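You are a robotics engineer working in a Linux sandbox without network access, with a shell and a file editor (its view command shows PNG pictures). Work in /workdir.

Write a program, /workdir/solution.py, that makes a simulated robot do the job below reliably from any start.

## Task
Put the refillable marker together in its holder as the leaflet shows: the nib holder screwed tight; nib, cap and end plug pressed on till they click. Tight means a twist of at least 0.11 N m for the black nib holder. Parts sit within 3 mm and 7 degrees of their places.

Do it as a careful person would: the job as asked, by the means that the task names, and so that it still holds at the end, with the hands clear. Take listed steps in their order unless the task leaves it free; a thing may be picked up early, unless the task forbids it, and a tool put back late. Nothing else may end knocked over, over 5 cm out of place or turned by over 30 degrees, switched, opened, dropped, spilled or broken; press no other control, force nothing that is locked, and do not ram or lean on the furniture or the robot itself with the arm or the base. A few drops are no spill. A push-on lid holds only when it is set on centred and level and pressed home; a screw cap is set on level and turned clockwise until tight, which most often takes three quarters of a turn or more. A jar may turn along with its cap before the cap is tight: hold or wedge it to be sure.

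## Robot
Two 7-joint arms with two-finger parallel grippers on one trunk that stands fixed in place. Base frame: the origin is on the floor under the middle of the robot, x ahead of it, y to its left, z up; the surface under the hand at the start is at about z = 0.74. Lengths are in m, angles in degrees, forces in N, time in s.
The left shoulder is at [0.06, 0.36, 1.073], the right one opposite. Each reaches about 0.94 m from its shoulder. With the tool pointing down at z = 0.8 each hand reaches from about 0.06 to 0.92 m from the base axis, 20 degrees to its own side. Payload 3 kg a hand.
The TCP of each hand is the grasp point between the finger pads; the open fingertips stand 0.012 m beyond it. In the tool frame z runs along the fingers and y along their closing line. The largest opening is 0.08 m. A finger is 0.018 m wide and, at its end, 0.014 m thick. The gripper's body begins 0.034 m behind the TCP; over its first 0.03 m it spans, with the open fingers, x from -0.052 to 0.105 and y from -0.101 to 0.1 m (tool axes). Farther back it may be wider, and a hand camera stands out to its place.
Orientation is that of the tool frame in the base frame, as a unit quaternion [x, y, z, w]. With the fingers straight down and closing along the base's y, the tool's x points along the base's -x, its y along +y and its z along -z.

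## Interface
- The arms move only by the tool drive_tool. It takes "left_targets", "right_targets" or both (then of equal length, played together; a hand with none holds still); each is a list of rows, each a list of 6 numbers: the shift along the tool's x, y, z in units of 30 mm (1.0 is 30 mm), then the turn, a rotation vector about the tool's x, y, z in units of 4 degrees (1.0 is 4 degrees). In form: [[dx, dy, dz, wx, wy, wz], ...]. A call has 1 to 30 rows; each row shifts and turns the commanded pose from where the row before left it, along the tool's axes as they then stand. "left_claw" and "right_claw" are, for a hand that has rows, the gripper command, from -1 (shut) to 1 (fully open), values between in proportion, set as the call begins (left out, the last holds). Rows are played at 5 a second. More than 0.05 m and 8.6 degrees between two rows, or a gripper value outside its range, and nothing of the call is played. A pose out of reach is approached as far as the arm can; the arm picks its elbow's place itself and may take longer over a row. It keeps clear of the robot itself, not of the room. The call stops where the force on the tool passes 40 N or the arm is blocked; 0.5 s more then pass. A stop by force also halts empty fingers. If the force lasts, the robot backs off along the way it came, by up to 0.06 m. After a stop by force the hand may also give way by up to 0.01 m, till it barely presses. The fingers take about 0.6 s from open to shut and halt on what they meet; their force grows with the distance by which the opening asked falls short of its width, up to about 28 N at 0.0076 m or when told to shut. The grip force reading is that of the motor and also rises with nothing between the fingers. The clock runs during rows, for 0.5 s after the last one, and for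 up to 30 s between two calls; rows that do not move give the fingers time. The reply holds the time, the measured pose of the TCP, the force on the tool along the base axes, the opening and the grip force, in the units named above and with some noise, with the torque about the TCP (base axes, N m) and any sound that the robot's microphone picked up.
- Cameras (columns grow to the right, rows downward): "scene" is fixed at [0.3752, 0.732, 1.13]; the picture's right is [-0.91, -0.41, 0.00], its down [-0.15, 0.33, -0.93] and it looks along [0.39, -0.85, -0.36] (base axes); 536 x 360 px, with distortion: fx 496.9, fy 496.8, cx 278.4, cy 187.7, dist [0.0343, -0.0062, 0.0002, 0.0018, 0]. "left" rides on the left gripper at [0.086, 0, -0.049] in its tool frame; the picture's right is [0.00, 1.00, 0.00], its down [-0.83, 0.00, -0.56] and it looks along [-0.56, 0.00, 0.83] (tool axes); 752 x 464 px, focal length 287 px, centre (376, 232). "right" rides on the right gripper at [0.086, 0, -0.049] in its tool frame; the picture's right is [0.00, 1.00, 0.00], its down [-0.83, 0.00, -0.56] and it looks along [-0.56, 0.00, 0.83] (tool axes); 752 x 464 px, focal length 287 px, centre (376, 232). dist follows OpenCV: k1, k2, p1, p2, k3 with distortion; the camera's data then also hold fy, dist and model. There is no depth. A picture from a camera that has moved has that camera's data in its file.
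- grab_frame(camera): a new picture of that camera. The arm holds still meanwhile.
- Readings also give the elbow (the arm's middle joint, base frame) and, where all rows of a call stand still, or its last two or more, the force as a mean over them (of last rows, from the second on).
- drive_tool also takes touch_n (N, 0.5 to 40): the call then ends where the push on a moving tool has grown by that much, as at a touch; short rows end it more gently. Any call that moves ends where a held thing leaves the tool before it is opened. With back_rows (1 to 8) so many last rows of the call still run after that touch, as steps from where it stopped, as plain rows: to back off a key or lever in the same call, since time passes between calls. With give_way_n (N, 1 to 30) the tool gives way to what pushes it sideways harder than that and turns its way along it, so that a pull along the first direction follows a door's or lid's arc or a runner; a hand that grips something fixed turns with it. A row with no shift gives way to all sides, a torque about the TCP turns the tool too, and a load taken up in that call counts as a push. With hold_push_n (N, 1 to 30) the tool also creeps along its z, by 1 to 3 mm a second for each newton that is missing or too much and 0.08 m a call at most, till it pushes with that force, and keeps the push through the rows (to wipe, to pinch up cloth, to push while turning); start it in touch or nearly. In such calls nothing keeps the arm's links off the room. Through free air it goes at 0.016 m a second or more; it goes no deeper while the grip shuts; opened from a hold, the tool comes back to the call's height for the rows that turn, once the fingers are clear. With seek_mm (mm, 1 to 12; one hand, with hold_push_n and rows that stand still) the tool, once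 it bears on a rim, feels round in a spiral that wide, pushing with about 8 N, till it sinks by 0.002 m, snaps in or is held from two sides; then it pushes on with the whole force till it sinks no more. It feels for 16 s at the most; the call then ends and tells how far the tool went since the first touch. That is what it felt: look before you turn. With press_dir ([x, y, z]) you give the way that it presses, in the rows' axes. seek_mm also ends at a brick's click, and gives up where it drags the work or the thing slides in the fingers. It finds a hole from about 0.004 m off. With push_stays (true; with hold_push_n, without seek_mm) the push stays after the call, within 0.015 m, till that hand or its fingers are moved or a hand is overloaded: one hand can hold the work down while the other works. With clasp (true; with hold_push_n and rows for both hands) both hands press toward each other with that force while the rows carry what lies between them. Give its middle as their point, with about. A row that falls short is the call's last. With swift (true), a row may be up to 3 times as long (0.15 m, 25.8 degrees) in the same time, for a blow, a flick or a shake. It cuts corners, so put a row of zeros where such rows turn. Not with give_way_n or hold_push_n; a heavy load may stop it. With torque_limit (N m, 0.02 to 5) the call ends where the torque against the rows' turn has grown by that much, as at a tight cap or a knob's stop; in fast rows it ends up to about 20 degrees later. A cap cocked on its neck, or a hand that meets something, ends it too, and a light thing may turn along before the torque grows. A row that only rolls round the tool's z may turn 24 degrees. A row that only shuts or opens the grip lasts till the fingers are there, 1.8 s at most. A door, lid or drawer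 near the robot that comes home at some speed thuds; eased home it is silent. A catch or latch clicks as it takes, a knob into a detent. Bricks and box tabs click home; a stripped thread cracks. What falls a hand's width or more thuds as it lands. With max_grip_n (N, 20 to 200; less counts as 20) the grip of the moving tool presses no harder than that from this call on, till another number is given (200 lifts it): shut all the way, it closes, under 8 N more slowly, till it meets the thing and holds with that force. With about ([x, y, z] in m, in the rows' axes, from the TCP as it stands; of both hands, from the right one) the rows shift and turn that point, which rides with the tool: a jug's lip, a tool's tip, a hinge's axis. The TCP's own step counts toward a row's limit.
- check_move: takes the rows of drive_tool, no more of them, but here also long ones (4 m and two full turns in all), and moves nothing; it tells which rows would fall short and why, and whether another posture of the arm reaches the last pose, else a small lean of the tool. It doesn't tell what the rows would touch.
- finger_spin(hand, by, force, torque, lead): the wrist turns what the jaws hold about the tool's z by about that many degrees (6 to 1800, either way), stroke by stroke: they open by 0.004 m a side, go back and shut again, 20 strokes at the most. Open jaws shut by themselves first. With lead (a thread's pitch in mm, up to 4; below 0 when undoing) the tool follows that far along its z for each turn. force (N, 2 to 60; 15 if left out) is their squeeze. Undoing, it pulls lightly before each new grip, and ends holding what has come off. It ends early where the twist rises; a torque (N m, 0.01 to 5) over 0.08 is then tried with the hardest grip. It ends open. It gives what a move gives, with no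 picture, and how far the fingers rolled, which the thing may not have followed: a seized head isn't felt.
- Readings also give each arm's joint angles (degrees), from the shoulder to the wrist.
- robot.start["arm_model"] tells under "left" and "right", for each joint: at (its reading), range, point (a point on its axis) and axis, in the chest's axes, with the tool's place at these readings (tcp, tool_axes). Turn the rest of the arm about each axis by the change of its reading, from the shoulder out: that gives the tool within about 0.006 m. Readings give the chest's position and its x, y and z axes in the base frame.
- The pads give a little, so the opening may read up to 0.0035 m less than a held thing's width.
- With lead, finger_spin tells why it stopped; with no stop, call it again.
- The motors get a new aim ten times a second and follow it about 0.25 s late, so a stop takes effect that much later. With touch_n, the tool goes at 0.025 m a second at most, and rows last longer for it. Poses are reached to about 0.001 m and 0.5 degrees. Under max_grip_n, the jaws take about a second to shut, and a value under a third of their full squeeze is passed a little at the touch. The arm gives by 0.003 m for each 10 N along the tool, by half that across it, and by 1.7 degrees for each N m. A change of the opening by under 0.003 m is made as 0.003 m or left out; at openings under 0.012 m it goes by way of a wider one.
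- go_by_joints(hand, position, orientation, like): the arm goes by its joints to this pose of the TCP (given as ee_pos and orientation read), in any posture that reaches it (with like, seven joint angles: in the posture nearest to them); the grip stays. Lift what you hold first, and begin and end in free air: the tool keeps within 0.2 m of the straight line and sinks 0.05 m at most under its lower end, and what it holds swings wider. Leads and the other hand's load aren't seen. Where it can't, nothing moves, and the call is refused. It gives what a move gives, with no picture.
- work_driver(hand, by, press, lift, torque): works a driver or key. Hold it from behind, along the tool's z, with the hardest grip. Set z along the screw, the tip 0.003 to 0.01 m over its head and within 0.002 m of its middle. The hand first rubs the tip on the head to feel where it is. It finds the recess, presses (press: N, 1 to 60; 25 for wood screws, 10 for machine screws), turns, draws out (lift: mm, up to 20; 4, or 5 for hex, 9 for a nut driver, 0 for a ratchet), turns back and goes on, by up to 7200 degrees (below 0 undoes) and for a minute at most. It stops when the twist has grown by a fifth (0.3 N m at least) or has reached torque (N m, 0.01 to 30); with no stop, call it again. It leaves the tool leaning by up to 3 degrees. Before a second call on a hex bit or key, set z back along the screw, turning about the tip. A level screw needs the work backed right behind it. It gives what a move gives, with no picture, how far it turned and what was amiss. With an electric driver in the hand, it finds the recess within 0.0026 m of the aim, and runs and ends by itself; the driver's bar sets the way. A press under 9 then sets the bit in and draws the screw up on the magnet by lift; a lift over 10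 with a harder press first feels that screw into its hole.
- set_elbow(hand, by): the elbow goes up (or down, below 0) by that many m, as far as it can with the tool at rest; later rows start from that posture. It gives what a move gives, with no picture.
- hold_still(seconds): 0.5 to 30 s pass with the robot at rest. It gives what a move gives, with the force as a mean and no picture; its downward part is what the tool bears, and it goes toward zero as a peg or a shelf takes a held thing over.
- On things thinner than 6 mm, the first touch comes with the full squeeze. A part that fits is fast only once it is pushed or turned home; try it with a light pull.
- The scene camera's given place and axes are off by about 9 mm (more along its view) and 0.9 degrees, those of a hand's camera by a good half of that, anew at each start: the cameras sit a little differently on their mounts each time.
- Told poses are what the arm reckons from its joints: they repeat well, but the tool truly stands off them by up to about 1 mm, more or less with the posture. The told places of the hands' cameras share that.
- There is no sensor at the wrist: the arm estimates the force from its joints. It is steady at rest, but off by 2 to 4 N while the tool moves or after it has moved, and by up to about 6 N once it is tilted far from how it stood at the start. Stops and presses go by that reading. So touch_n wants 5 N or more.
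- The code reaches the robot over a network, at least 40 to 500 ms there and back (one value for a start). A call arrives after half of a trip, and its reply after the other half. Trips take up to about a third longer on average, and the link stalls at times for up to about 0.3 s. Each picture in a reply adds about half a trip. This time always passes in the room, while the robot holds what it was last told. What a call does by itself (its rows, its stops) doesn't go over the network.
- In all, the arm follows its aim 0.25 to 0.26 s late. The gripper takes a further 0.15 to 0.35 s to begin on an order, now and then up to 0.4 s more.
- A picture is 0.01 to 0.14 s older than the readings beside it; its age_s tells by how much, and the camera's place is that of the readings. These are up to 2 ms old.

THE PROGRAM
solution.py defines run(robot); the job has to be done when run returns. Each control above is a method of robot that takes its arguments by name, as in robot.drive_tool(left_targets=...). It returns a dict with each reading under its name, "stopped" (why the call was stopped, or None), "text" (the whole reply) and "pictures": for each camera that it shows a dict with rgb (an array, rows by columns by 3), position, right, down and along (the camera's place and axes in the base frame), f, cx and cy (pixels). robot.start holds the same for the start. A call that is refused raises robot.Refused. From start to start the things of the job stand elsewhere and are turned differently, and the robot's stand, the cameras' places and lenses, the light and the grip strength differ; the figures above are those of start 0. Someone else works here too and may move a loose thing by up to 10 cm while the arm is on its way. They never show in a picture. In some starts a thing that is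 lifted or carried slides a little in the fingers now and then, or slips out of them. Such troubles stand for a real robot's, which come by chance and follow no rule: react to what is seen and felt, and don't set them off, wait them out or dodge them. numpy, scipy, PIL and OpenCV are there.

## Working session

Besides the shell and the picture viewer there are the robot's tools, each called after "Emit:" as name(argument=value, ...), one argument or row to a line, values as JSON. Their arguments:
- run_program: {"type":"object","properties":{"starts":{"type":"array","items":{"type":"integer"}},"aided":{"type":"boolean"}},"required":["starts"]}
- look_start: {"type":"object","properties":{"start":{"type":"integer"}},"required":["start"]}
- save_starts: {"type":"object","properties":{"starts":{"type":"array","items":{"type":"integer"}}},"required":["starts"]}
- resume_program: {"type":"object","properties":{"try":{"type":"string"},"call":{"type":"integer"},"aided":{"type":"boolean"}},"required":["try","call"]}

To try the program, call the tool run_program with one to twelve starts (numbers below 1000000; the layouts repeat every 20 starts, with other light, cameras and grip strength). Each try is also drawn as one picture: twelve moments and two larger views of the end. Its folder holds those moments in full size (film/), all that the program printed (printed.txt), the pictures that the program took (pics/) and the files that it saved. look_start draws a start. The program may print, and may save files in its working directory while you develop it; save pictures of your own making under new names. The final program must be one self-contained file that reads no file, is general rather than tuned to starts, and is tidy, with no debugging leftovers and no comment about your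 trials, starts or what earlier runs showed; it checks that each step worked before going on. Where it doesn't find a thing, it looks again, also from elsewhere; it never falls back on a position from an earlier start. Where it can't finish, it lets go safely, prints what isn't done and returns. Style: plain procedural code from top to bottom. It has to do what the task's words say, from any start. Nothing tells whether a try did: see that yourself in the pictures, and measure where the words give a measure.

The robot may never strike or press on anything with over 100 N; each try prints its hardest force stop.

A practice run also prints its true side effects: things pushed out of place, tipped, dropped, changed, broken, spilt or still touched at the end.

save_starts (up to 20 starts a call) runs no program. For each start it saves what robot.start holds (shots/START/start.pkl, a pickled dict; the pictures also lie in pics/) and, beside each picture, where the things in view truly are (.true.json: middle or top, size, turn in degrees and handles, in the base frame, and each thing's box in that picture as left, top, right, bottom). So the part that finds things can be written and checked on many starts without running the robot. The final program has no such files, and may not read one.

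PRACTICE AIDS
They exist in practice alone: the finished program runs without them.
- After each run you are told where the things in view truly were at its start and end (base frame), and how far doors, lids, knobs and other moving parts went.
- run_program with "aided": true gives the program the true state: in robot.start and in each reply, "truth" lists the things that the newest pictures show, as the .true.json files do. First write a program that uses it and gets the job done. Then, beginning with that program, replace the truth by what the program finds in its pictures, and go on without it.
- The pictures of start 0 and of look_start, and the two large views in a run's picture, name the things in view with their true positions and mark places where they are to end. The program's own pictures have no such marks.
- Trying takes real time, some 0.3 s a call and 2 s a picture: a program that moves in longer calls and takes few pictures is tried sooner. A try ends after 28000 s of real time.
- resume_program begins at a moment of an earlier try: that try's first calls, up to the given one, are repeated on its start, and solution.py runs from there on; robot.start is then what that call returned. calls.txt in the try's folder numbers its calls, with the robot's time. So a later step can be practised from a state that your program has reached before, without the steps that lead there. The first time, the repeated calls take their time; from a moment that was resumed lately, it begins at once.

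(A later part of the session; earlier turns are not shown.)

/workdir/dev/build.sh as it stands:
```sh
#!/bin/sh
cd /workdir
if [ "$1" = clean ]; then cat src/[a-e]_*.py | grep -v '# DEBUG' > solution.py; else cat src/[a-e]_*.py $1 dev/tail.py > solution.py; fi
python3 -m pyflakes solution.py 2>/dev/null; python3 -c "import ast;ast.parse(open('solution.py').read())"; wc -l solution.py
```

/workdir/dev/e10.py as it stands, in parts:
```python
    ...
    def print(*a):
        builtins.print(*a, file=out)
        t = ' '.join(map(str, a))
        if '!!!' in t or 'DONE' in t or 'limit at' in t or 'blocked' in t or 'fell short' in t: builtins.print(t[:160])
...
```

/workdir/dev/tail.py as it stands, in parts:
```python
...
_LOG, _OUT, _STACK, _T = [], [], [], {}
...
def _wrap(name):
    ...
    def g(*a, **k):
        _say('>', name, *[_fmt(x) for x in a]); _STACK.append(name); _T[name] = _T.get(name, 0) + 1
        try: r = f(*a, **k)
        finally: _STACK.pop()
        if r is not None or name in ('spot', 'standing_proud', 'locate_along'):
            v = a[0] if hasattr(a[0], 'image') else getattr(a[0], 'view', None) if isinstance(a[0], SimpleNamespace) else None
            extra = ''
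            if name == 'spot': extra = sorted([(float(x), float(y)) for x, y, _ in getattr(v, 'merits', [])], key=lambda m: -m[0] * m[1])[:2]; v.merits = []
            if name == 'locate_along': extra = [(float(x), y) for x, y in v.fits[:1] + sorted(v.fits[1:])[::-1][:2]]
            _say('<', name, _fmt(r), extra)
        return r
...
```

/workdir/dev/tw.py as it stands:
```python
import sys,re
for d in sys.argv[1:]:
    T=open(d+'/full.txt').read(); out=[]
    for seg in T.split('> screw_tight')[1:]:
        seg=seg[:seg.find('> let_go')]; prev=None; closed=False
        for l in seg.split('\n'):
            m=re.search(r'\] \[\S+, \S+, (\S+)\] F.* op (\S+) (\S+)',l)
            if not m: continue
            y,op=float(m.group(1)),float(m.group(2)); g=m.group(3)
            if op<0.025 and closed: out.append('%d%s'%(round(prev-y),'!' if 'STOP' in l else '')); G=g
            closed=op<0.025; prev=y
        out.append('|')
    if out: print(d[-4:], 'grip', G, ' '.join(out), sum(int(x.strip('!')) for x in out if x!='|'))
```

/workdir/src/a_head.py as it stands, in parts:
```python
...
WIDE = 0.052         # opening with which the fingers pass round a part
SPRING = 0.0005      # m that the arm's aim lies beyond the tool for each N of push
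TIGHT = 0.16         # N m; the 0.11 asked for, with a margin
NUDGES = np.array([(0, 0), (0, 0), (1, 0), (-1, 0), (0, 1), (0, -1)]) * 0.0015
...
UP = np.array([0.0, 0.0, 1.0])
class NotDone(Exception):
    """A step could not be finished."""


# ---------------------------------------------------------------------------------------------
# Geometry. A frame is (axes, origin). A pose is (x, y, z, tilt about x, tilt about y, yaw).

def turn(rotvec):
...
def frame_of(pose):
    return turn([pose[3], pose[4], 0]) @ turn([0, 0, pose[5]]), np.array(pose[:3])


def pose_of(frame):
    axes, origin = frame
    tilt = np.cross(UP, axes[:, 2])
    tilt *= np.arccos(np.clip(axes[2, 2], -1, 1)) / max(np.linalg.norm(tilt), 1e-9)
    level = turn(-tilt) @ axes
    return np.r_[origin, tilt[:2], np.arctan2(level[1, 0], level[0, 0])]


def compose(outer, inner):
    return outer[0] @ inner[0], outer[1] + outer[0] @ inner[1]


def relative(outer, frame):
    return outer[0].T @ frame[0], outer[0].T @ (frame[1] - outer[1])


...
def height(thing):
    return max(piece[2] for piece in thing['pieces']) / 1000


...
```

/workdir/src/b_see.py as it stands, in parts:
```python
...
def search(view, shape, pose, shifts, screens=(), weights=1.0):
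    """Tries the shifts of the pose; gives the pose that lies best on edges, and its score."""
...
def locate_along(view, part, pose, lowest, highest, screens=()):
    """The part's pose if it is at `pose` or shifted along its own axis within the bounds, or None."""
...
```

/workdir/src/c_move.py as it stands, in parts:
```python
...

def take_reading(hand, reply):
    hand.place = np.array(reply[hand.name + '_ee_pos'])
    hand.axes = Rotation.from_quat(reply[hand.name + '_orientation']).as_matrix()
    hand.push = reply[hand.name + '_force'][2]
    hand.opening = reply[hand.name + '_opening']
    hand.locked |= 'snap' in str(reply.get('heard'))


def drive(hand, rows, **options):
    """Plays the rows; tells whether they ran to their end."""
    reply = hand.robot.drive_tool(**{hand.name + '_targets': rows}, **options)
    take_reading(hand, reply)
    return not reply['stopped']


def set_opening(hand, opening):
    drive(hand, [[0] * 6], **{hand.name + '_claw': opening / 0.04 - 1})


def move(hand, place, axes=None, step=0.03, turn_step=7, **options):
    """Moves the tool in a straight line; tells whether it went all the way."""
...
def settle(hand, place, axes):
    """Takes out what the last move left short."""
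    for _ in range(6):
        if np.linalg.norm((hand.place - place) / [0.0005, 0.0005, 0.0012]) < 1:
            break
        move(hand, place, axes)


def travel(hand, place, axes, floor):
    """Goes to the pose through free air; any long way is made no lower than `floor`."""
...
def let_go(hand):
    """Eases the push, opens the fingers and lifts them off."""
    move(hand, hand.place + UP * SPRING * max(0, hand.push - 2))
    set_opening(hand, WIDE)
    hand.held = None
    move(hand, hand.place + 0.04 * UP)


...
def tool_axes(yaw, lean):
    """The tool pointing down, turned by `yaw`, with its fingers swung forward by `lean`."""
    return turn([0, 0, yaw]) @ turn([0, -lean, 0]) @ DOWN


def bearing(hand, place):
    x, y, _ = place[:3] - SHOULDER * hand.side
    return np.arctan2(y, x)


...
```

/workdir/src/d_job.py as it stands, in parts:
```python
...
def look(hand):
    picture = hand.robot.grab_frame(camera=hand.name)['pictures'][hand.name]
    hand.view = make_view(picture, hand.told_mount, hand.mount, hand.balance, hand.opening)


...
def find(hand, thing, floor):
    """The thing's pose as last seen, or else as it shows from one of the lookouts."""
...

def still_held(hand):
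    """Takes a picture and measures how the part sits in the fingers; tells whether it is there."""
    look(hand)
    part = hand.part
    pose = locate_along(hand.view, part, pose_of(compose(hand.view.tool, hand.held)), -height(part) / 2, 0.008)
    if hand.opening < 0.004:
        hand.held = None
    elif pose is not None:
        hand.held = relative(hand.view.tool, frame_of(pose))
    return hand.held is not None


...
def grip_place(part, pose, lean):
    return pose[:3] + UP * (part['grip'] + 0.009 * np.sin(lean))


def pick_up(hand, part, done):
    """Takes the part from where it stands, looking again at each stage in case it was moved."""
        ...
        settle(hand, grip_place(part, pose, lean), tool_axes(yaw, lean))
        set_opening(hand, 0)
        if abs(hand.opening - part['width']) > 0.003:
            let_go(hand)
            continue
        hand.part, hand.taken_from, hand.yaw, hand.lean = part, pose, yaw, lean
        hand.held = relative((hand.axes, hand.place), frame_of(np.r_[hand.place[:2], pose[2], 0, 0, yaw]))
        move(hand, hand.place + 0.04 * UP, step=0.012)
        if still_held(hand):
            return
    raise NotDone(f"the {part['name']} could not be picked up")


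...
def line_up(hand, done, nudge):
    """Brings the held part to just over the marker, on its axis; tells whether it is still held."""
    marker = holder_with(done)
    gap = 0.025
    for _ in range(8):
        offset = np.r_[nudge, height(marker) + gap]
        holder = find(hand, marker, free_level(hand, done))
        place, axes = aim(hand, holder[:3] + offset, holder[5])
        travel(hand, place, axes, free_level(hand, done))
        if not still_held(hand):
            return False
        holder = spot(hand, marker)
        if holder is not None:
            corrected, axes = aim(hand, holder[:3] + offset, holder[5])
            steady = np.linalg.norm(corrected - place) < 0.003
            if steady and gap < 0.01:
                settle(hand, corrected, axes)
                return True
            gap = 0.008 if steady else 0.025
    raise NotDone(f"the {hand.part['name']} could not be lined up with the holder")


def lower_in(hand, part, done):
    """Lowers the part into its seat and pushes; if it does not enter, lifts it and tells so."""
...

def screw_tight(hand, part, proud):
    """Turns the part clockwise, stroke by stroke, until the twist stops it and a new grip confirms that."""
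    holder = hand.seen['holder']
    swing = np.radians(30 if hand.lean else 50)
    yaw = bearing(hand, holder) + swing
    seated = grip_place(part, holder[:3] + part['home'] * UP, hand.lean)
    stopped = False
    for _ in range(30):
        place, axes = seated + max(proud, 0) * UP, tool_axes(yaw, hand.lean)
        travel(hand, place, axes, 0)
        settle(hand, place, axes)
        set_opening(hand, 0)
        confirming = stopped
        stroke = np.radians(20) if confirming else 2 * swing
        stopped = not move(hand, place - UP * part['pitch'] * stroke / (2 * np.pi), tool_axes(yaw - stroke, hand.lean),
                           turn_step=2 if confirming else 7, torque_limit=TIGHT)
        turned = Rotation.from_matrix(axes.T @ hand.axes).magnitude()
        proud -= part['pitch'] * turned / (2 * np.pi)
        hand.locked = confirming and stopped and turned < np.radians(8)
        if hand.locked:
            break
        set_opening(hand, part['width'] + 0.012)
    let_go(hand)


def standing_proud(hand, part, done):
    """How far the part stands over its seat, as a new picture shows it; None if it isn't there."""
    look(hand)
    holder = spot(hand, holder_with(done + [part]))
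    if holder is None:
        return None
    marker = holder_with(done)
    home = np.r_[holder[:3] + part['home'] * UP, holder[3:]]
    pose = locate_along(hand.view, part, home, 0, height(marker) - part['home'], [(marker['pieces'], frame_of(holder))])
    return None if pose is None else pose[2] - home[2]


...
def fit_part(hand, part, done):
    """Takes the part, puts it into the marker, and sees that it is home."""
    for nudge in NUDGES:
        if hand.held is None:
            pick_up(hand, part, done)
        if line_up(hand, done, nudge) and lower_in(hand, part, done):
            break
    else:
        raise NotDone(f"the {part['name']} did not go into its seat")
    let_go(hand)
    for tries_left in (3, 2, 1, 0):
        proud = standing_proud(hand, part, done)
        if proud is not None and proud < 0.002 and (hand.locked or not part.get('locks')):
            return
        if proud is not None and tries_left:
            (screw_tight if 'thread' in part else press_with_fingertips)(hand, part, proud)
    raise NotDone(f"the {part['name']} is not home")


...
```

```bash
cd /workdir; grep -n 'lower_in\|standing_proud\|fingertips' runs/015_start201/full.txt | tail -14 | cut -c1-80; python3 - <<'E'
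s=open('src/c_move.py').read()
s=s.replace("""def set_opening(hand, opening):
    drive(hand, [[0] * 6], **{""","""def set_opening(hand, opening, force=200):
    drive(hand, [[0] * 6], max_grip_n=force, **{""")
s=s.replace("""    take_reading(hand, reply)
    return not reply['stopped']""","""    take_reading(hand, reply)
    if hand.held is not None and (hand.opening < 0.003 or 'left the tool' in str(reply['stopped'])):
        hand.held = None
        raise Slipped(f"the {hand.part['name']} slipped out of the fingers")
    return not reply['stopped']""")
s=s.replace("""    set_opening(hand, WIDE)
    hand.held = None
""","""    hand.held = None
    set_opening(hand, WIDE)
""")
open('src/c_move.py','w').write(s)
s=open('src/a_head.py').read()
s=s.replace('''    """A step could not be finished."""
''','''    """A step could not be finished."""


class Slipped(NotDone):
    """The held part has left the fingers."""
''')
s=s.replace("TIGHT = 0.16 ","TURNING_GRIP = 27    # N; so gripped, the nib holder comes tight but does not take the holder along\nTIGHT = 0.16 ")
open('src/a_head.py','w').write(s)
s=open('src/d_job.py').read()
a=s.index("def screw_tight"); b=s.index("def standing_proud")
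s=s[:a]+'''def screw_tight(hand, part, proud):
    """Turns the part clockwise through its whole thread and on, until a firm grip meets a firm twist."""
    holder = hand.seen['holder']
    swing = np.radians(30 if hand.lean else 50)
    yaw = bearing(hand, holder) + swing
    seated = grip_place(part, holder[:3] + part['home'] * UP, hand.lean)
    lead = part['pitch'] / (2 * np.pi)
    to_go = part['thread'] / lead + np.radians(90)
    hand.locked = False
    for _ in range(32):
        place, axes = seated + max(proud, 0) * UP, tool_axes(yaw, hand.lean)
        travel(hand, place, axes, 0)
        settle(hand, place, axes)
        if to_go > 0:
            set_opening(hand, 0, TURNING_GRIP)
            move(hand, place - 2 * swing * lead * UP, tool_axes(yaw - 2 * swing, hand.lean))
        else:
            set_opening(hand, 0)
            move(hand, place, tool_axes(yaw - np.radians(20), hand.lean), turn_step=2, torque_limit=TIGHT)
        turned = Rotation.from_matrix(axes.T @ hand.axes).magnitude()
        if to_go <= 0 and turned < np.radians(10):
            hand.locked = True
            break
        to_go = to_go - turned if to_go > 0 else swing
        proud -= turned * lead
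        set_opening(hand, part['width'] + 0.012)
    let_go(hand)


'''+s[b:]
a=s.index("def still_held"); b=s.index("# ----", a)
s=s[:a]+'''def check_grip(hand):
    """Takes a picture and measures how the part sits in the fingers."""
    look(hand)
    part = hand.part
    pose = locate_along(hand.view, part, pose_of(compose(hand.view.tool, hand.held)), -height(part) / 2, 0.008)
    if pose is not None:
        hand.held = relative(hand.view.tool, frame_of(pose))


'''+s[b:]
s=s.replace("""        if still_held(hand):
            return
""","""        check_grip(hand)
        return
""")
s=s.replace("""        if not still_held(hand):
            return False
""","""        check_grip(hand)
""").replace("""                settle(hand, corrected, axes)
                return True""","""                settle(hand, corrected, axes)
                return""").replace("on its axis; tells whether it is still held.","on its axis.")
s=s.replace("""        if hand.held is None:
            pick_up(hand, part, done)
        if line_up(hand, done, nudge) and lower_in(hand, part, done):
            break
""","""        try:
            if hand.held is None:
                pick_up(hand, part, done)
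            line_up(hand, done, nudge)
            if lower_in(hand, part, done):
                break
        except Slipped as trouble:
            print(f'Trying again: {trouble}.')
            hand.seen.pop(part['name'], None)
""")
open('src/d_job.py','w').write(s)
s=open('dev/tail.py').read()
s=s.replace('still_held','check_grip')
s=s.replace("""        if r is not None or name in""","""        if name == 'check_grip' and a[0].held is not None:
            h = a[0]; sl = -(h.axes @ h.held[1])[2] - h.part['grip'] - 0.009 * np.sin(h.lean)
            if abs(sl) > 0.0025: _T.setdefault('slid', {})[h.part['name']] = round(1000 * float(sl))
        if r is not None or name in""").replace("'fit_mount', 'check_grip') and","'fit_mount', 'check_grip', 'slid') and")
open('dev/tail.py','w').write(s)
E
dev/build.sh; grep -c 'SLID\|slid' runs/015*/full.txt | tr '\n' ' '
```

```text
555:  < standing_proud 0.0013 
601:  > lower_in r cap ..
611:  < lower_in True 
616:  > standing_proud r cap ..
622:  < standing_proud 0.0021 
623:  > press_with_fingertips r cap 0.0021
634:  > standing_proud r cap ..
640:  < standing_proud 0.0018 
688:  > lower_in r end plug ..
694:  < lower_in False 
715:  > lower_in r end plug ..
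723:  < lower_in True 
728:  > standing_proud r end plug ..
734:  < standing_proud 0.0010 
966 solution.py
runs/015_start201/full.txt:0 runs/015_start202/full.txt:0 runs/015_start203/full.txt:0 runs/015_start205/full.txt:0 runs/015_start206/full.txt:0 runs/015_start217/full.txt:0 runs/015_start220/full.txt:0 runs/015_start228/full.txt:0 
```

Emit:
run_program(
  starts=[204,207,209,210,211,212,213,214,215,216,218,219],
  aided=true,
)

```text
start 204: the program ran to its end; ended at 457 s after 314 calls; force stops 0; side effects: none; picture: runs/016_start204/film.png
truly, at the start (base frame, m): steel marker holder middle [0.598, 0.079, 0.764], turned 109.0 degrees; marker barrel middle [0.666, 0.325, 0.797], turned -75.0 degrees; teal ink cartridge middle [0.685, 0.252, 0.799], turned -75.0 degrees; teal collar middle [0.6, 0.268, 0.754], turned -75.0 degrees; black nib holder middle [0.679, -0.082, 0.766], turned -90.0 degrees; felt nib middle [0.599, -0.082, 0.764], turned -90.0 degrees; white marker cap middle [0.679, -0.158, 0.775], turned -90.0 degrees; teal end plug middle [0.599, -0.158, 0.754], turned -90.0 degrees; barrel tray middle [0.637, 0.278, 0.753], turned -75.0 degrees; nib tray middle [0.639, -0.12, 0.75], turned -90.0 degrees; marker leaflet middle [0.885, 0.0, 0.873], turned -87.0 degrees
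truly, at the end (base frame, m): steel marker holder middle [0.598, 0.079, 0.764], turned 109.0 degrees; marker barrel middle [0.598, 0.079, 0.814], turned -72.0 degrees; teal ink cartridge middle [0.598, 0.079, 0.828], turned -104.0 degrees; teal collar middle [0.598, 0.079, 0.851], turned -105.0 degrees; black nib holder middle [0.598, 0.079, 0.876], turned -65.0 degrees; felt nib middle [0.598, 0.079, 0.9], turned -49.0 degrees; white marker cap middle [0.598, 0.079, 0.901], turned -59.0 degrees; teal end plug middle [0.598, 0.079, 0.933], turned -61.0 degrees; barrel tray middle [0.637, 0.279, 0.753], turned -75.0 degrees; nib tray middle [0.639, -0.12, 0.75], turned -90.0 degrees
The marker is put together.
{'slid': {'cap': 17}}

start 207: the program ran to its end; ended at 545 s after 343 calls; force stops 0; side effects: none; picture: runs/016_start207/film.png
truly, at the start (base frame, m): steel marker holder middle [0.694, -0.003, 0.764], turned -67.0 degrees; marker barrel middle [0.679, 0.248, 0.797], turned -90.0 degrees; teal ink cartridge middle [0.679, 0.172, 0.799], turned -90.0 degrees; teal collar middle [0.601, 0.21, 0.754], turned -90.0 degrees; black nib holder middle [0.679, -0.132, 0.766], turned -90.0 degrees; felt nib middle [0.599, -0.132, 0.764], turned -90.0 degrees; white marker cap middle [0.679, -0.208, 0.775], turned -90.0 degrees; teal end plug middle [0.599, -0.208, 0.754], turned -90.0 degrees; barrel tray middle [0.639, 0.21, 0.753], turned -90.0 degrees; nib tray middle [0.639, -0.17, 0.75], turned -90.0 degrees
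truly, at the end (base frame, m): steel marker holder middle [0.694, -0.003, 0.764], turned -67.0 degrees; marker barrel middle [0.694, -0.003, 0.814], turned -67.0 degrees; teal ink cartridge middle [0.693, -0.004, 0.828], turned -109.0 degrees; teal collar middle [0.693, -0.004, 0.851], turned -116.0 degrees; black nib holder middle [0.694, -0.003, 0.876], turned -79.0 degrees; felt nib middle [0.694, -0.003, 0.9], turned -60.0 degrees; white marker cap middle [0.694, -0.003, 0.901], turned -71.0 degrees; teal end plug middle [0.694, -0.003, 0.933], turned -71.0 degrees; barrel tray middle [0.639, 0.209, 0.753], turned -90.0 degrees; nib tray middle [0.639, -0.17, 0.75], turned -90.0 degrees
The marker is put together.
{}

start 209: the program ran to its end; ended at 476 s after 346 calls; force stops 0; side effects: none; picture: runs/016_start209/film.png
truly, at the start (base frame, m): steel marker holder middle [0.603, -0.026, 0.764], turned -26.0 degrees; marker barrel middle [0.671, 0.195, 0.797], turned -81.0 degrees; teal ink cartridge middle [0.683, 0.12, 0.799], turned -81.0 degrees; teal collar middle [0.6, 0.145, 0.754], turned -81.0 degrees; black nib holder middle [0.679, -0.182, 0.766], turned -90.0 degrees; felt nib middle [0.599, -0.182, 0.764], turned -90.0 degrees; white marker cap middle [0.679, -0.258, 0.775], turned -90.0 degrees; teal end plug middle [0.599, -0.258, 0.754], turned -90.0 degrees; nib tray middle [0.639, -0.22, 0.75], turned -90.0 degrees; barrel tray middle [0.638, 0.151, 0.753], turned -81.0 degrees; marker leaflet middle [0.876, -0.019, 0.873], turned -97.0 degrees
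truly, at the end (base frame, m): steel marker holder middle [0.603, -0.026, 0.764], turned -26.0 degrees; marker barrel middle [0.603, -0.026, 0.814], turned -147.0 degrees; teal ink cartridge middle [0.603, -0.026, 0.828], turned -108.0 degrees; teal collar middle [0.603, -0.026, 0.851], turned -106.0 degrees; black nib holder middle [0.603, -0.026, 0.876], turned -74.0 degrees; felt nib middle [0.603, -0.026, 0.9], turned -57.0 degrees; white marker cap middle [0.603, -0.026, 0.901], turned -58.0 degrees; teal end plug middle [0.603, -0.026, 0.933], turned -68.0 degrees; nib tray middle [0.639, -0.22, 0.75], turned -90.0 degrees; barrel tray middle [0.638, 0.151, 0.753], turned -81.0 degrees
Trying again: the cap slipped out of the fingers.
The marker is put together.
{'pick_up': 8, 'choose_grip': 8, 'check_grip': 23, 'slid': {'nib holder': 3}}

start 210: the program ran to its end; ended at 444 s after 335 calls; force stops 0; side effects: none; picture: runs/016_start210/film.png
truly, at the start (base frame, m): steel marker holder middle [0.697, 0.062, 0.764], turned 14.0 degrees; marker barrel middle [0.675, 0.323, 0.797], turned -95.0 degrees; teal ink cartridge middle [0.667, 0.248, 0.799], turned -95.0 degrees; teal collar middle [0.593, 0.293, 0.754], turned -95.0 degrees; black nib holder middle [0.678, -0.084, 0.766], turned -94.0 degrees; felt nib middle [0.598, -0.078, 0.764], turned -94.0 degrees; white marker cap middle [0.673, -0.159, 0.775], turned -94.0 degrees; teal end plug middle [0.593, -0.154, 0.754], turned -94.0 degrees; barrel tray middle [0.631, 0.289, 0.753], turned -95.0 degrees; nib tray middle [0.635, -0.119, 0.75], turned -94.0 degrees; marker leaflet middle [0.885, 0.113, 0.873], turned -86.0 degrees
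truly, at the end (base frame, m): steel marker holder middle [0.697, 0.062, 0.764], turned 14.0 degrees; marker barrel middle [0.697, 0.062, 0.814], turned -166.0 degrees; teal ink cartridge middle [0.697, 0.062, 0.828], turned -109.0 degrees; teal collar middle [0.697, 0.062, 0.851], turned -126.0 degrees; black nib holder middle [0.697, 0.062, 0.876], turned -75.0 degrees; felt nib middle [0.697, 0.062, 0.9], turned -60.0 degrees; white marker cap middle [0.697, 0.062, 0.901], turned -68.0 degrees; teal end plug middle [0.697, 0.062, 0.933], turned -70.0 degrees; barrel tray middle [0.631, 0.289, 0.753], turned -95.0 degrees; nib tray middle [0.635, -0.119, 0.75], turned -94.0 degrees
The marker is put together.
{}

start 211: the program ran to its end; ended at 485 s after 345 calls; force stops 0; side effects: none; picture: runs/016_start211/film.png
truly, at the start (base frame, m): steel marker holder middle [0.644, -0.04, 0.764], turned 53.0 degrees; marker barrel middle [0.727, 0.195, 0.797], turned -86.0 degrees; teal ink cartridge middle [0.733, 0.119, 0.799], turned -86.0 degrees; teal collar middle [0.652, 0.152, 0.754], turned -86.0 degrees; black nib holder middle [0.729, -0.182, 0.766], turned -90.0 degrees; felt nib middle [0.649, -0.182, 0.764], turned -90.0 degrees; white marker cap middle [0.729, -0.258, 0.775], turned -90.0 degrees; teal end plug middle [0.649, -0.258, 0.754], turned -90.0 degrees; barrel tray middle [0.69, 0.154, 0.753], turned -86.0 degrees; nib tray middle [0.689, -0.22, 0.75], turned -90.0 degrees
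truly, at the end (base frame, m): steel marker holder middle [0.644, -0.04, 0.764], turned 53.0 degrees; marker barrel middle [0.644, -0.04, 0.814], turned -68.0 degrees; teal ink cartridge middle [0.644, -0.04, 0.828], turned -112.0 degrees; teal collar middle [0.644, -0.04, 0.851], turned -116.0 degrees; black nib holder middle [0.644, -0.04, 0.876], turned -76.0 degrees; felt nib middle [0.644, -0.04, 0.9], turned -61.0 degrees; white marker cap middle [0.644, -0.04, 0.901], turned -60.0 degrees; teal end plug middle [0.644, -0.04, 0.933], turned -61.0 degrees; nib tray middle [0.689, -0.22, 0.75], turned -90.0 degrees; barrel tray middle [0.69, 0.154, 0.753], turned -86.0 degrees
Trying again: the cap slipped out of the fingers.
The marker is put together.
{'pick_up': 8, 'choose_grip': 8}

start 212: the program ran to its end; ended at 427 s after 321 calls; force stops 0; side effects: none; picture: runs/016_start212/film.png
truly, at the start (base frame, m): steel marker holder middle [0.665, -0.101, 0.764], turned 171.0 degrees; marker barrel middle [0.731, 0.166, 0.797], turned -92.0 degrees; teal ink cartridge middle [0.728, 0.09, 0.799], turned -92.0 degrees; teal collar middle [0.651, 0.131, 0.754], turned -92.0 degrees; black nib holder middle [0.73, -0.232, 0.766], turned -95.0 degrees; felt nib middle [0.651, -0.225, 0.764], turned -95.0 degrees; white marker cap middle [0.723, -0.308, 0.775], turned -95.0 degrees; teal end plug middle [0.644, -0.301, 0.754], turned -95.0 degrees; barrel tray middle [0.689, 0.129, 0.753], turned -92.0 degrees; nib tray middle [0.687, -0.267, 0.75], turned -95.0 degrees
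truly, at the end (base frame, m): steel marker holder middle [0.665, -0.101, 0.764], turned 171.0 degrees; marker barrel middle [0.665, -0.101, 0.814], turned -70.0 degrees; teal ink cartridge middle [0.664, -0.101, 0.828], turned -119.0 degrees; teal collar middle [0.665, -0.101, 0.851], turned -121.0 degrees; black nib holder middle [0.665, -0.101, 0.876], turned -91.0 degrees; felt nib middle [0.665, -0.101, 0.9], turned -73.0 degrees; white marker cap middle [0.665, -0.101, 0.901], turned -73.0 degrees; teal end plug middle [0.665, -0.101, 0.933], turned -73.0 degrees; nib tray middle [0.687, -0.267, 0.75], turned -95.0 degrees; barrel tray middle [0.689, 0.128, 0.753], turned -92.0 degrees
The marker is put together.
{}

start 213: the program ran to its end; ended at 458 s after 334 calls; force stops 1, the hardest at 40 N; side effects: none; picture: runs/016_start213/film.png
truly, at the start (base frame, m): steel marker holder middle [0.58, 0.015, 0.764], turned -164.0 degrees; marker barrel middle [0.674, 0.249, 0.797], turned -92.0 degrees; teal ink cartridge middle [0.672, 0.173, 0.799], turned -92.0 degrees; teal collar middle [0.595, 0.213, 0.754], turned -92.0 degrees; black nib holder middle [0.679, -0.132, 0.766], turned -90.0 degrees; felt nib middle [0.599, -0.132, 0.764], turned -90.0 degrees; white marker cap middle [0.679, -0.208, 0.775], turned -90.0 degrees; teal end plug middle [0.599, -0.208, 0.754], turned -90.0 degrees; nib tray middle [0.639, -0.17, 0.75], turned -90.0 degrees; barrel tray middle [0.633, 0.212, 0.753], turned -92.0 degrees; marker leaflet middle [0.885, -0.027, 0.873], turned -80.0 degrees
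truly, at the end (base frame, m): steel marker holder middle [0.58, 0.016, 0.764], turned -164.0 degrees; marker barrel middle [0.58, 0.015, 0.814], turned -104.0 degrees; teal ink cartridge middle [0.58, 0.016, 0.828], turned -116.0 degrees; teal collar middle [0.58, 0.016, 0.851], turned -114.0 degrees; black nib holder middle [0.58, 0.015, 0.876], turned -70.0 degrees; felt nib middle [0.58, 0.015, 0.9], turned -53.0 degrees; white marker cap middle [0.58, 0.015, 0.901], turned -64.0 degrees; teal end plug middle [0.58, 0.015, 0.933], turned -64.0 degrees; barrel tray middle [0.633, 0.213, 0.753], turned -92.0 degrees; nib tray middle [0.639, -0.17, 0.75], turned -90.0 degrees
The marker is put together.
{'choose_grip': 8}

start 214: the program ran to its end; ended at 491 s after 313 calls; force stops 0; side effects: none; picture: runs/016_start214/film.png
truly, at the start (base frame, m): steel marker holder middle [0.696, -0.025, 0.764], turned -167.0 degrees; marker barrel middle [0.673, 0.22, 0.797], turned -83.0 degrees; teal ink cartridge middle [0.682, 0.144, 0.799], turned -83.0 degrees; teal collar middle [0.6, 0.173, 0.754], turned -83.0 degrees; black nib holder middle [0.679, -0.182, 0.766], turned -90.0 degrees; felt nib middle [0.599, -0.182, 0.764], turned -90.0 degrees; white marker cap middle [0.679, -0.258, 0.775], turned -90.0 degrees; teal end plug middle [0.599, -0.258, 0.754], turned -90.0 degrees; barrel tray middle [0.638, 0.177, 0.753], turned -83.0 degrees; nib tray middle [0.639, -0.22, 0.75], turned -90.0 degrees; marker leaflet middle [0.904, 0.002, 0.873], turned -95.0 degrees
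truly, at the end (base frame, m): steel marker holder middle [0.696, -0.025, 0.764], turned -167.0 degrees; marker barrel middle [0.696, -0.025, 0.814], turned -109.0 degrees; teal ink cartridge middle [0.696, -0.024, 0.828], turned -109.0 degrees; teal collar middle [0.696, -0.025, 0.851], turned -111.0 degrees; black nib holder middle [0.696, -0.025, 0.876], turned -76.0 degrees; felt nib middle [0.696, -0.025, 0.9], turned -65.0 degrees; white marker cap middle [0.696, -0.025, 0.901], turned -62.0 degrees; teal end plug middle [0.696, -0.025, 0.933], turned -73.0 degrees; nib tray middle [0.639, -0.22, 0.75], turned -90.0 degrees; barrel tray middle [0.638, 0.177, 0.753], turned -83.0 degrees
The marker is put together.
{}

start 215: the program ran to its end; ended at 501 s after 317 calls; force stops 0; side effects: none; picture: runs/016_start215/film.png
truly, at the start (base frame, m): steel marker holder middle [0.699, 0.039, 0.764], turned -134.0 degrees; marker barrel middle [0.729, 0.248, 0.797], turned -90.0 degrees; teal ink cartridge middle [0.729, 0.172, 0.799], turned -90.0 degrees; teal collar middle [0.651, 0.21, 0.754], turned -90.0 degrees; black nib holder middle [0.729, -0.132, 0.766], turned -90.0 degrees; felt nib middle [0.649, -0.132, 0.764], turned -90.0 degrees; white marker cap middle [0.729, -0.208, 0.775], turned -90.0 degrees; teal end plug middle [0.649, -0.208, 0.754], turned -90.0 degrees; barrel tray middle [0.689, 0.21, 0.753], turned -90.0 degrees; nib tray middle [0.689, -0.17, 0.75], turned -90.0 degrees
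truly, at the end (base frame, m): steel marker holder middle [0.699, 0.039, 0.764], turned -134.0 degrees; marker barrel middle [0.699, 0.039, 0.814], turned -75.0 degrees; teal ink cartridge middle [0.699, 0.039, 0.828], turned -108.0 degrees; teal collar middle [0.699, 0.039, 0.851], turned -107.0 degrees; black nib holder middle [0.699, 0.039, 0.876], turned -73.0 degrees; felt nib middle [0.699, 0.039, 0.9], turned -58.0 degrees; white marker cap middle [0.699, 0.039, 0.901], turned -68.0 degrees; teal end plug middle [0.699, 0.039, 0.933], turned -68.0 degrees; barrel tray middle [0.689, 0.21, 0.753], turned -90.0 degrees; nib tray middle [0.689, -0.169, 0.75], turned -90.0 degrees
The marker is put together.
{'choose_grip': 8}

start 216: the program ran to its end; ended at 424 s after 307 calls; force stops 0; side effects: none; picture: runs/016_start216/film.png
truly, at the start (base frame, m): steel marker holder middle [0.664, 0.028, 0.764], turned -156.0 degrees; marker barrel middle [0.68, 0.274, 0.797], turned -89.0 degrees; teal ink cartridge middle [0.681, 0.198, 0.799], turned -89.0 degrees; teal collar middle [0.603, 0.235, 0.754], turned -89.0 degrees; black nib holder middle [0.679, -0.132, 0.766], turned -90.0 degrees; felt nib middle [0.599, -0.132, 0.764], turned -90.0 degrees; white marker cap middle [0.679, -0.208, 0.775], turned -90.0 degrees; teal end plug middle [0.599, -0.208, 0.754], turned -90.0 degrees; barrel tray middle [0.641, 0.235, 0.753], turned -89.0 degrees; nib tray middle [0.639, -0.17, 0.75], turned -90.0 degrees; marker leaflet middle [0.912, -0.04, 0.873], turned -94.0 degrees
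truly, at the end (base frame, m): steel marker holder middle [0.664, 0.028, 0.764], turned -156.0 degrees; marker barrel middle [0.664, 0.028, 0.814], turned -97.0 degrees; teal ink cartridge middle [0.664, 0.027, 0.828], turned -109.0 degrees; teal collar middle [0.664, 0.028, 0.851], turned -111.0 degrees; black nib holder middle [0.664, 0.028, 0.876], turned -73.0 degrees; felt nib middle [0.664, 0.028, 0.9], turned -57.0 degrees; white marker cap middle [0.664, 0.028, 0.901], turned -67.0 degrees; teal end plug middle [0.664, 0.028, 0.933], turned -68.0 degrees; barrel tray middle [0.64, 0.235, 0.753], turned -89.0 degrees; nib tray middle [0.639, -0.17, 0.75], turned -91.0 degrees
The marker is put together.
{'check_grip': 22, 'slid': {'cap': 22, 'end plug': 4}}

start 218: the program ran to its end; ended at 443 s after 309 calls; force stops 0; side effects: none; picture: runs/016_start218/film.png
truly, at the start (base frame, m): steel marker holder middle [0.716, 0.023, 0.764], turned -3.0 degrees; marker barrel middle [0.729, 0.248, 0.797], turned -90.0 degrees; teal ink cartridge middle [0.729, 0.172, 0.799], turned -90.0 degrees; teal collar middle [0.651, 0.21, 0.754], turned -90.0 degrees; black nib holder middle [0.733, -0.127, 0.766], turned -97.0 degrees; felt nib middle [0.653, -0.117, 0.764], turned -97.0 degrees; white marker cap middle [0.723, -0.202, 0.775], turned -97.0 degrees; teal end plug middle [0.644, -0.192, 0.754], turned -97.0 degrees; barrel tray middle [0.689, 0.21, 0.753], turned -90.0 degrees; nib tray middle [0.688, -0.16, 0.75], turned -97.0 degrees
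truly, at the end (base frame, m): steel marker holder middle [0.716, 0.023, 0.764], turned -3.0 degrees; marker barrel middle [0.716, 0.023, 0.814], turned -64.0 degrees; teal ink cartridge middle [0.716, 0.023, 0.828], turned -108.0 degrees; teal collar middle [0.715, 0.023, 0.851], turned -109.0 degrees; black nib holder middle [0.716, 0.023, 0.876], turned -83.0 degrees; felt nib middle [0.716, 0.023, 0.9], turned -56.0 degrees; white marker cap middle [0.716, 0.023, 0.901], turned -75.0 degrees; teal end plug middle [0.716, 0.023, 0.933], turned -77.0 degrees; barrel tray middle [0.689, 0.209, 0.753], turned -90.0 degrees; nib tray middle [0.688, -0.16, 0.75], turned -97.0 degrees
The marker is put together.
{}

start 219: the program ran to its end; ended at 435 s after 326 calls; force stops 0; side effects: none; picture: runs/016_start219/film.png
truly, at the start (base frame, m): steel marker holder middle [0.591, 0.043, 0.764], turned 140.0 degrees; marker barrel middle [0.679, 0.265, 0.797], turned -100.0 degrees; teal ink cartridge middle [0.666, 0.19, 0.799], turned -100.0 degrees; teal collar middle [0.596, 0.242, 0.754], turned -100.0 degrees; black nib holder middle [0.684, -0.147, 0.766], turned -91.0 degrees; felt nib middle [0.604, -0.146, 0.764], turned -91.0 degrees; white marker cap middle [0.684, -0.223, 0.775], turned -91.0 degrees; teal end plug middle [0.604, -0.222, 0.754], turned -91.0 degrees; barrel tray middle [0.633, 0.235, 0.753], turned -100.0 degrees; nib tray middle [0.644, -0.184, 0.75], turned -91.0 degrees; marker leaflet middle [0.868, 0.043, 0.873], turned -87.0 degrees
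truly, at the end (base frame, m): steel marker holder middle [0.591, 0.043, 0.764], turned 140.0 degrees; marker barrel middle [0.591, 0.043, 0.814], turned -161.0 degrees; teal ink cartridge middle [0.591, 0.043, 0.828], turned -113.0 degrees; teal collar middle [0.591, 0.043, 0.851], turned -124.0 degrees; black nib holder middle [0.591, 0.043, 0.876], turned -71.0 degrees; felt nib middle [0.591, 0.043, 0.9], turned -52.0 degrees; white marker cap middle [0.591, 0.043, 0.901], turned -63.0 degrees; teal end plug middle [0.591, 0.043, 0.933], turned -64.0 degrees; barrel tray middle [0.633, 0.236, 0.753], turned -100.0 degrees; nib tray middle [0.644, -0.184, 0.75], turned -91.0 degrees
The marker is put together.
{'choose_grip': 8}
```

```bash
cd /workdir; python3 dev/tw.py runs/016_* | cut -c1-120; f() { grep -v '> spot\|> locate\|settle' | cut -c1-${1:-190}; }; for s in 209 211 204 216; do echo == $s; sed -n '/fit_part r cap/,/lower_in r cap/p' runs/016_start$s/full.txt | grep '{cap\|STOP\|< locate' | sed 's/ F \[.*Mz [-0-9.]*//' | cut -c1-170 | head -8; done; echo == 213; grep -B7 -A5 'STOP.*\(40\|force on the tool [^c]\|passed\)' runs/016_start213/full.txt | grep -v TOUCHx | f | head -30
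```

```text
t204 grip 30.3 100 101 100 100 100 100 100 100 100 100 99 100 4! | 1204
t207 grip 33.9 100 100 100 100 100 100 100 99 100 100 99 100 3! | 1201
t209 grip 27.1 100 100 100 100 100 100 100 100 100 100 100 99 2! | 1201
t210 grip 32.4 101 100 100 100 101 100 100 100 100 100 100 100 11! 100 1! | 1314
t211 grip 31.0 100 100 100 100 100 100 100 100 100 100 100 100 19 99 3! | 1321
t212 grip 29.3 100 101 101 100 100 100 100 100 100 100 99 100 2! | 1203
t213 grip 41.5 100 100 101 100 100 100 100 101 100 101 99 100 1! | 1203
t214 grip 36.2 100 100 100 100 100 100 100 100 100 100 100 100 3! | 1203
t215 grip 31.2 100 100 100 100 100 100 100 100 100 100 100 99 2! | 1201
t216 grip 25.7 100 100 100 100 100 100 100 100 100 100 100 100 1! | 1201
t218 grip 41.2 100 100 100 100 100 100 100 100 100 100 100 100 1! | 1201
t219 grip 32.0 100 100 100 100 100 100 100 99 100 100 99 100 1! | 1199
== 209
    277 t394 r [679.5, -258.1, 830.4] [0.5, -0.3, -0.1] op 0.024 27.0    {cap 679 -258 785 t0}
      < locate_along [679.2, -258.0, 785.2] [0.3, 0.4, -0.0] [(0.84, 0), (0.84, -0.1), (0.84, -0.1)]
    279 t396 r [679.8, -258.2, 904.3] [0.5, -0.3, -0.1] op 0.0 21.1 STOP stopped in row 3 (right hand): the held thing left the tool   {cap 678 -258 745 t0}
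    280 t397 r [679.9, -258.1, 904.6] [0.5, -0.3, -0.1] op 0.0525 0.0    {cap 678 -257 745 t0}
    290 t410 r [678.2, -257.9, 790.1] [0.0, -0.1, -0.2] op 0.024 26.8    {cap 678 -258 745 t0}
    291 t412 r [678.0, -257.6, 830.3] [0.0, -0.1, -0.2] op 0.024 27.3    {cap 678 -257 785 t0}
      < locate_along [678.1, -257.4, 785.6] [0.5, 0.2, 0.0] [(0.84, 0), (0.84, 0.1), (0.84, 0.1)]
    293 t414 r [679.0, -258.1, 987.0] [0.0, 0.0, -0.2] op 0.024 26.8    {cap 679 -258 942 t0}
== 211
    286 t411 r [727.8, -257.7, 831.9] [0.2, -0.2, -0.0] op 0.0139 0.1 STOP stopped in row 4 (right hand): the held thing left the tool  
    298 t427 r [728.2, -258.4, 831.4] [0.3, -0.1, -0.3] op 0.024 31.1    {cap 729 -258 784 t0}
      299 picture  {cap 729 -258 785 t0}
      < locate_along [728.4, -258.1, 784.9] [0.1, -0.1, 0.1] [(0.83, 0), (0.85, -0.4), (0.85, -0.4)]
    300 t429 r [728.6, -257.8, 988.9] [0.3, -0.1, -0.3] op 0.024 31.1    {cap 729 -258 942 t0}
    301 t432 r [643.7, -39.5, 990.0] [0.2, -0.1, 28.8] op 0.024 30.7    {cap 644 -39 943 t0}
    302 t432 r [642.9, -40.3, 989.5] [-0.2, -0.2, 28.8] op 0.024 31.1    {cap 644 -40 942 t0}
      < locate_along [643.4, -39.6, 942.9] [-0.1, -0.1, 29.2] [(0.77, 0), (0.76, -0.1), (0.76, -0.1)]
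== 204
    272 t400 r [678.7, -157.1, 829.8] [0.0, 0.0, 10.2] op 0.0233 30.2    {cap 679 -158 768 t0}
      273 picture  {cap 679 -157 768 t0}
      < locate_along [679.2, -156.7, 768.1] [0.2, 0.2, 10.0] [(0.35, 0), (0.8, -17.2), (0.8, -17.2)]
    274 t402 r [679.2, -156.6, 1003.5] [-0.1, 0.0, 10.2] op 0.0233 30.5    {cap 679 -157 942 t0}
    275 t405 r [598.9, 79.8, 1005.0] [-0.1, 0.0, 39.2] op 0.0233 29.8    {cap 599 79 943 t0}
      276 picture  {cap 598 80 943 t0}
      < locate_along [598.3, 80.8, 943.1] [-0.0, 0.5, 38.8] [(0.74, 0), (0.74, -0.2), (0.74, -0.2)]
    277 t407 r [597.4, 79.6, 987.0] [0.0, 0.0, 39.6] op 0.0233 30.9    {cap 597 79 925 t0}
== 216
    259 t365 r [678.2, -209.4, 790.6] [0.1, -0.2, 10.2] op 0.0237 26.4    {cap 679 -209 745 t0}
    260 t367 r [677.5, -210.0, 830.0] [0.1, -0.2, 10.2] op 0.0228 26.1    {cap 678 -209 762 t2}
      < locate_along [677.1, -209.1, 762.9] [0.3, 0.4, 10.0] [(0.25, 0), (0.64, -22.5), (0.37, -12.5)]
    262 t369 r [677.8, -209.9, 1010.2] [0.2, -0.1, 10.2] op 0.0228 25.7    {cap 678 -209 942 t2}
    263 t371 r [664.8, 27.1, 1010.2] [-0.4, -0.2, 32.5] op 0.0228 26.2    {cap 665 28 942 t1}
      264 picture  {cap 664 29 941 t1}
      < locate_along [663.7, 28.9, 941.9] [-0.0, 0.8, 32.3] [(0.77, 0), (0.77, -0.1), (0.77, -0.1)]
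    265 t373 r [663.2, 28.3, 991.8] [-0.0, 0.3, 33.0] op 0.0228 26.1    {cap 663 29 923 t2}
== 213
      51 t69 l [582.3, 14.9, 873.8] [-0.3, -0.1, -43.4] F [-1.0, 1.8, -1.4] Mz 0.15 op 0.02 41.8    {barrel 582 16 794 t1}
      52 t70 l [581.2, 15.3, 873.8] [0.4, -0.2, -43.4] F [-0.3, 1.5, -1.4] Mz 0.14 op 0.02 42.2    {barrel 581 16 794 t1}
      53 t71 l [581.2, 13.9, 872.9] [0.2, 0.2, -43.4] F [0.2, 1.5, -1.6] Mz 0.17 op 0.02 42.2    {barrel 581 15 793 t1}
      54 t72 l [582.3, 15.0, 874.3] [-0.3, -0.1, -43.4] F [-0.2, 1.2, -1.7] Mz 0.12 op 0.02 41.7    {barrel 582 16 794 t1}
      55 t72 l [582.0, 15.0, 872.9] [-0.2, -0.1, -43.5] F [0.1, 1.0, -1.1] Mz 0.26 op 0.02 41.9    {barrel 582 16 793 t1}
  > lower_in l barrel ..
    56 t74 l [581.2, 14.1, 841.9] [0.0, 0.3, -43.5] F [0.0, 1.0, 1.1] Mz 0.25 op 0.0198 42.0 STOP stopped in row 7 (left hand): the force on the tool passed its limit at 40 N (the readings  
    > press l [582.0, 15.0, 840.6] 7
      57 t75 l [581.4, 14.2, 841.8] [-0.2, 0.2, -43.6] F [-3.6, 1.2, 5.3] Mz 0.2 op 0.0198 42.0    {holder 580 16 740 t0}
      58 t76 l [581.5, 14.2, 841.8] [-0.2, 0.3, -43.6] F [-5.4, 2.1, 8.7] Mz 0.19 op 0.0198 41.9   
    > press l [582.0, 15.0, 840.6] 8
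  < lower_in True 
```

```bash
cd /workdir; cat > dev/rp.py <<'E'
import sys,re
# prints the pick_up sections that needed more than one approach
for d in sys.argv[1:]:
    T=open(d+'/full.txt').read()
    for seg in T.split('> pick_up')[1:]:
        seg=seg[:seg.find('> line_up')]
        if seg.count('> choose_grip')>1:
            print('==',d[-4:],seg.split('\n')[0])
            for l in seg.split('\n')[1:]:
                if re.search(r'settle|> spot|locate|check_grip|> choose',l) or l.startswith('      '): continue
                print(re.sub(r' F \[.*Mz \S+','',l)[:170])
E
python3 dev/rp.py runs/016_start213 runs/016_start215 runs/016_start219 | head -70
```

```text
== t213  l collar ..
    97 t122 l [578.7, 17.1, 920.5] [-0.2, -0.4, -33.7] op 0.0526 0.2   
    < choose_grip (-0.1745, 0.0000) 
    98 t123 l [578.7, 17.0, 920.5] [-0.2, -0.4, -33.7] op 0.0526 0.1   
    99 t125 l [595.2, 213.3, 922.6] [-0.0, 0.1, -9.5] op 0.0526 0.2   
    100 t126 l [596.4, 214.0, 818.6] [0.1, 0.1, -10.0] op 0.0526 0.1   
    101 picture 
    < spot [595.2, 212.9, 748.8] [-0.0, 0.0, 0.0] [(0.95, 0.95)]
    102 t129 l [595.1, 212.9, 758.2] [0.1, -0.3, -10.0] op 0.0526 0.1   
    103 picture 
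    104 t131 l [594.9, 213.8, 817.9] [0.1, -0.3, -10.0] op 0.0526 0.1   
    105 t132 l [595.0, 213.5, 817.8] [0.1, -0.3, -10.0] op 0.0526 0.1   
    < choose_grip (-0.1745, 0.0000) 
    106 t132 l [595.4, 212.5, 819.2] [0.1, 0.2, -10.0] op 0.0526 0.0   
    107 picture 
    < spot [595.9, 213.0, 748.8] [-0.0, 0.0, 0.0] [(0.94, 0.95)]
    108 t136 l [595.9, 212.3, 759.3] [0.1, 0.2, -10.0] op 0.0526 0.0   
    109 picture 
    113 t140 l [596.9, 213.3, 758.6] [0.1, -0.3, -10.0] op 0.0226 41.9    {collar 595 214 750 t1}
    114 t142 l [597.2, 213.5, 798.8] [0.1, -0.3, -10.0] op 0.0226 42.2    {collar 595 214 790 t1}
  
== t215  r nib holder ..
    125 t181 r [599.7, -119.6, 1028.2] [-0.3, 0.1, 0.3] op 0.052 0.1   
    < choose_grip (0.1745, 0.0000) 
    126 t183 r [725.6, -131.5, 923.8] [0.5, -0.0, 9.6] op 0.052 0.1   
    127 t184 r [724.7, -131.5, 836.8] [-0.1, 0.0, 10.1] op 0.052 0.1   
    128 picture 
    < spot [729.2, -130.8, 746.1] [0.1, -0.1, -0.0] [(0.77, 0.93), (0.45, 0.93)]
    129 t186 r [724.6, -131.7, 836.7] [-0.1, 0.0, 10.1] op 0.052 0.0   
    < choose_grip (0.1745, 0.0000) 
    130 t187 r [728.2, -130.8, 836.6] [-0.1, 0.0, 10.1] op 0.052 0.1   
    131 picture 
    < spot [729.3, -130.6, 746.1] [0.2, -0.2, -0.0] [(0.77, 0.94), (0.77, 0.94)]
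    132 t190 r [730.2, -131.0, 777.4] [-0.1, -0.1, 10.1] op 0.052 0.1   
    133 picture 
    135 t194 r [729.5, -131.6, 777.0] [-0.1, 0.0, 10.1] op 0.0172 30.5   
    136 t195 r [729.3, -131.2, 816.4] [-0.1, 0.0, 10.1] op 0.0172 30.6    {NH 729 -131 784 t0}
  
== t219  l collar ..
    94 t114 l [588.7, 44.3, 917.3] [-0.2, -0.3, -30.9] op 0.0522 0.1   
    < choose_grip (-0.1745, 0.0000) 
    95 t115 l [588.3, 44.5, 922.1] [-0.2, -0.3, -30.9] op 0.0522 0.1   
    96 t117 l [596.5, 242.2, 922.5] [-0.1, -0.2, -9.8] op 0.0522 0.1   
    97 t119 l [596.0, 242.1, 819.3] [0.0, 0.0, -10.3] op 0.0522 0.1   
    98 picture 
    < spot [595.4, 241.5, 749.9] [-0.0, 0.1, 0.0] [(0.92, 0.96)]
    99 t122 l [595.6, 241.8, 759.3] [0.0, 0.0, -9.9] op 0.0522 0.1   
    100 picture 
    101 t123 l [595.6, 241.6, 819.3] [0.0, 0.0, -9.9] op 0.0522 0.1   
    102 t124 l [595.7, 241.4, 819.2] [0.0, 0.0, -9.9] op 0.0522 0.0   
    < choose_grip (-0.1745, 0.0000) 
    103 t124 l [595.6, 241.6, 820.3] [0.0, 0.0, -9.9] op 0.0522 0.1   
    104 picture 
    < spot [596.2, 241.6, 749.9] [-0.1, 0.1, 0.0] [(0.89, 0.96)]
    105 t128 l [595.2, 241.8, 760.6] [-0.0, 0.1, -10.3] op 0.0522 0.1   
    106 picture 
    108 t130 l [596.7, 242.0, 759.8] [-0.0, 0.1, -9.8] op 0.0226 32.8    {collar 596 242 751 t0}
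    109 t132 l [596.5, 241.6, 799.9] [-0.0, 0.1, -9.8] op 0.0229 32.9    {collar 596 242 791 t0}
  
```

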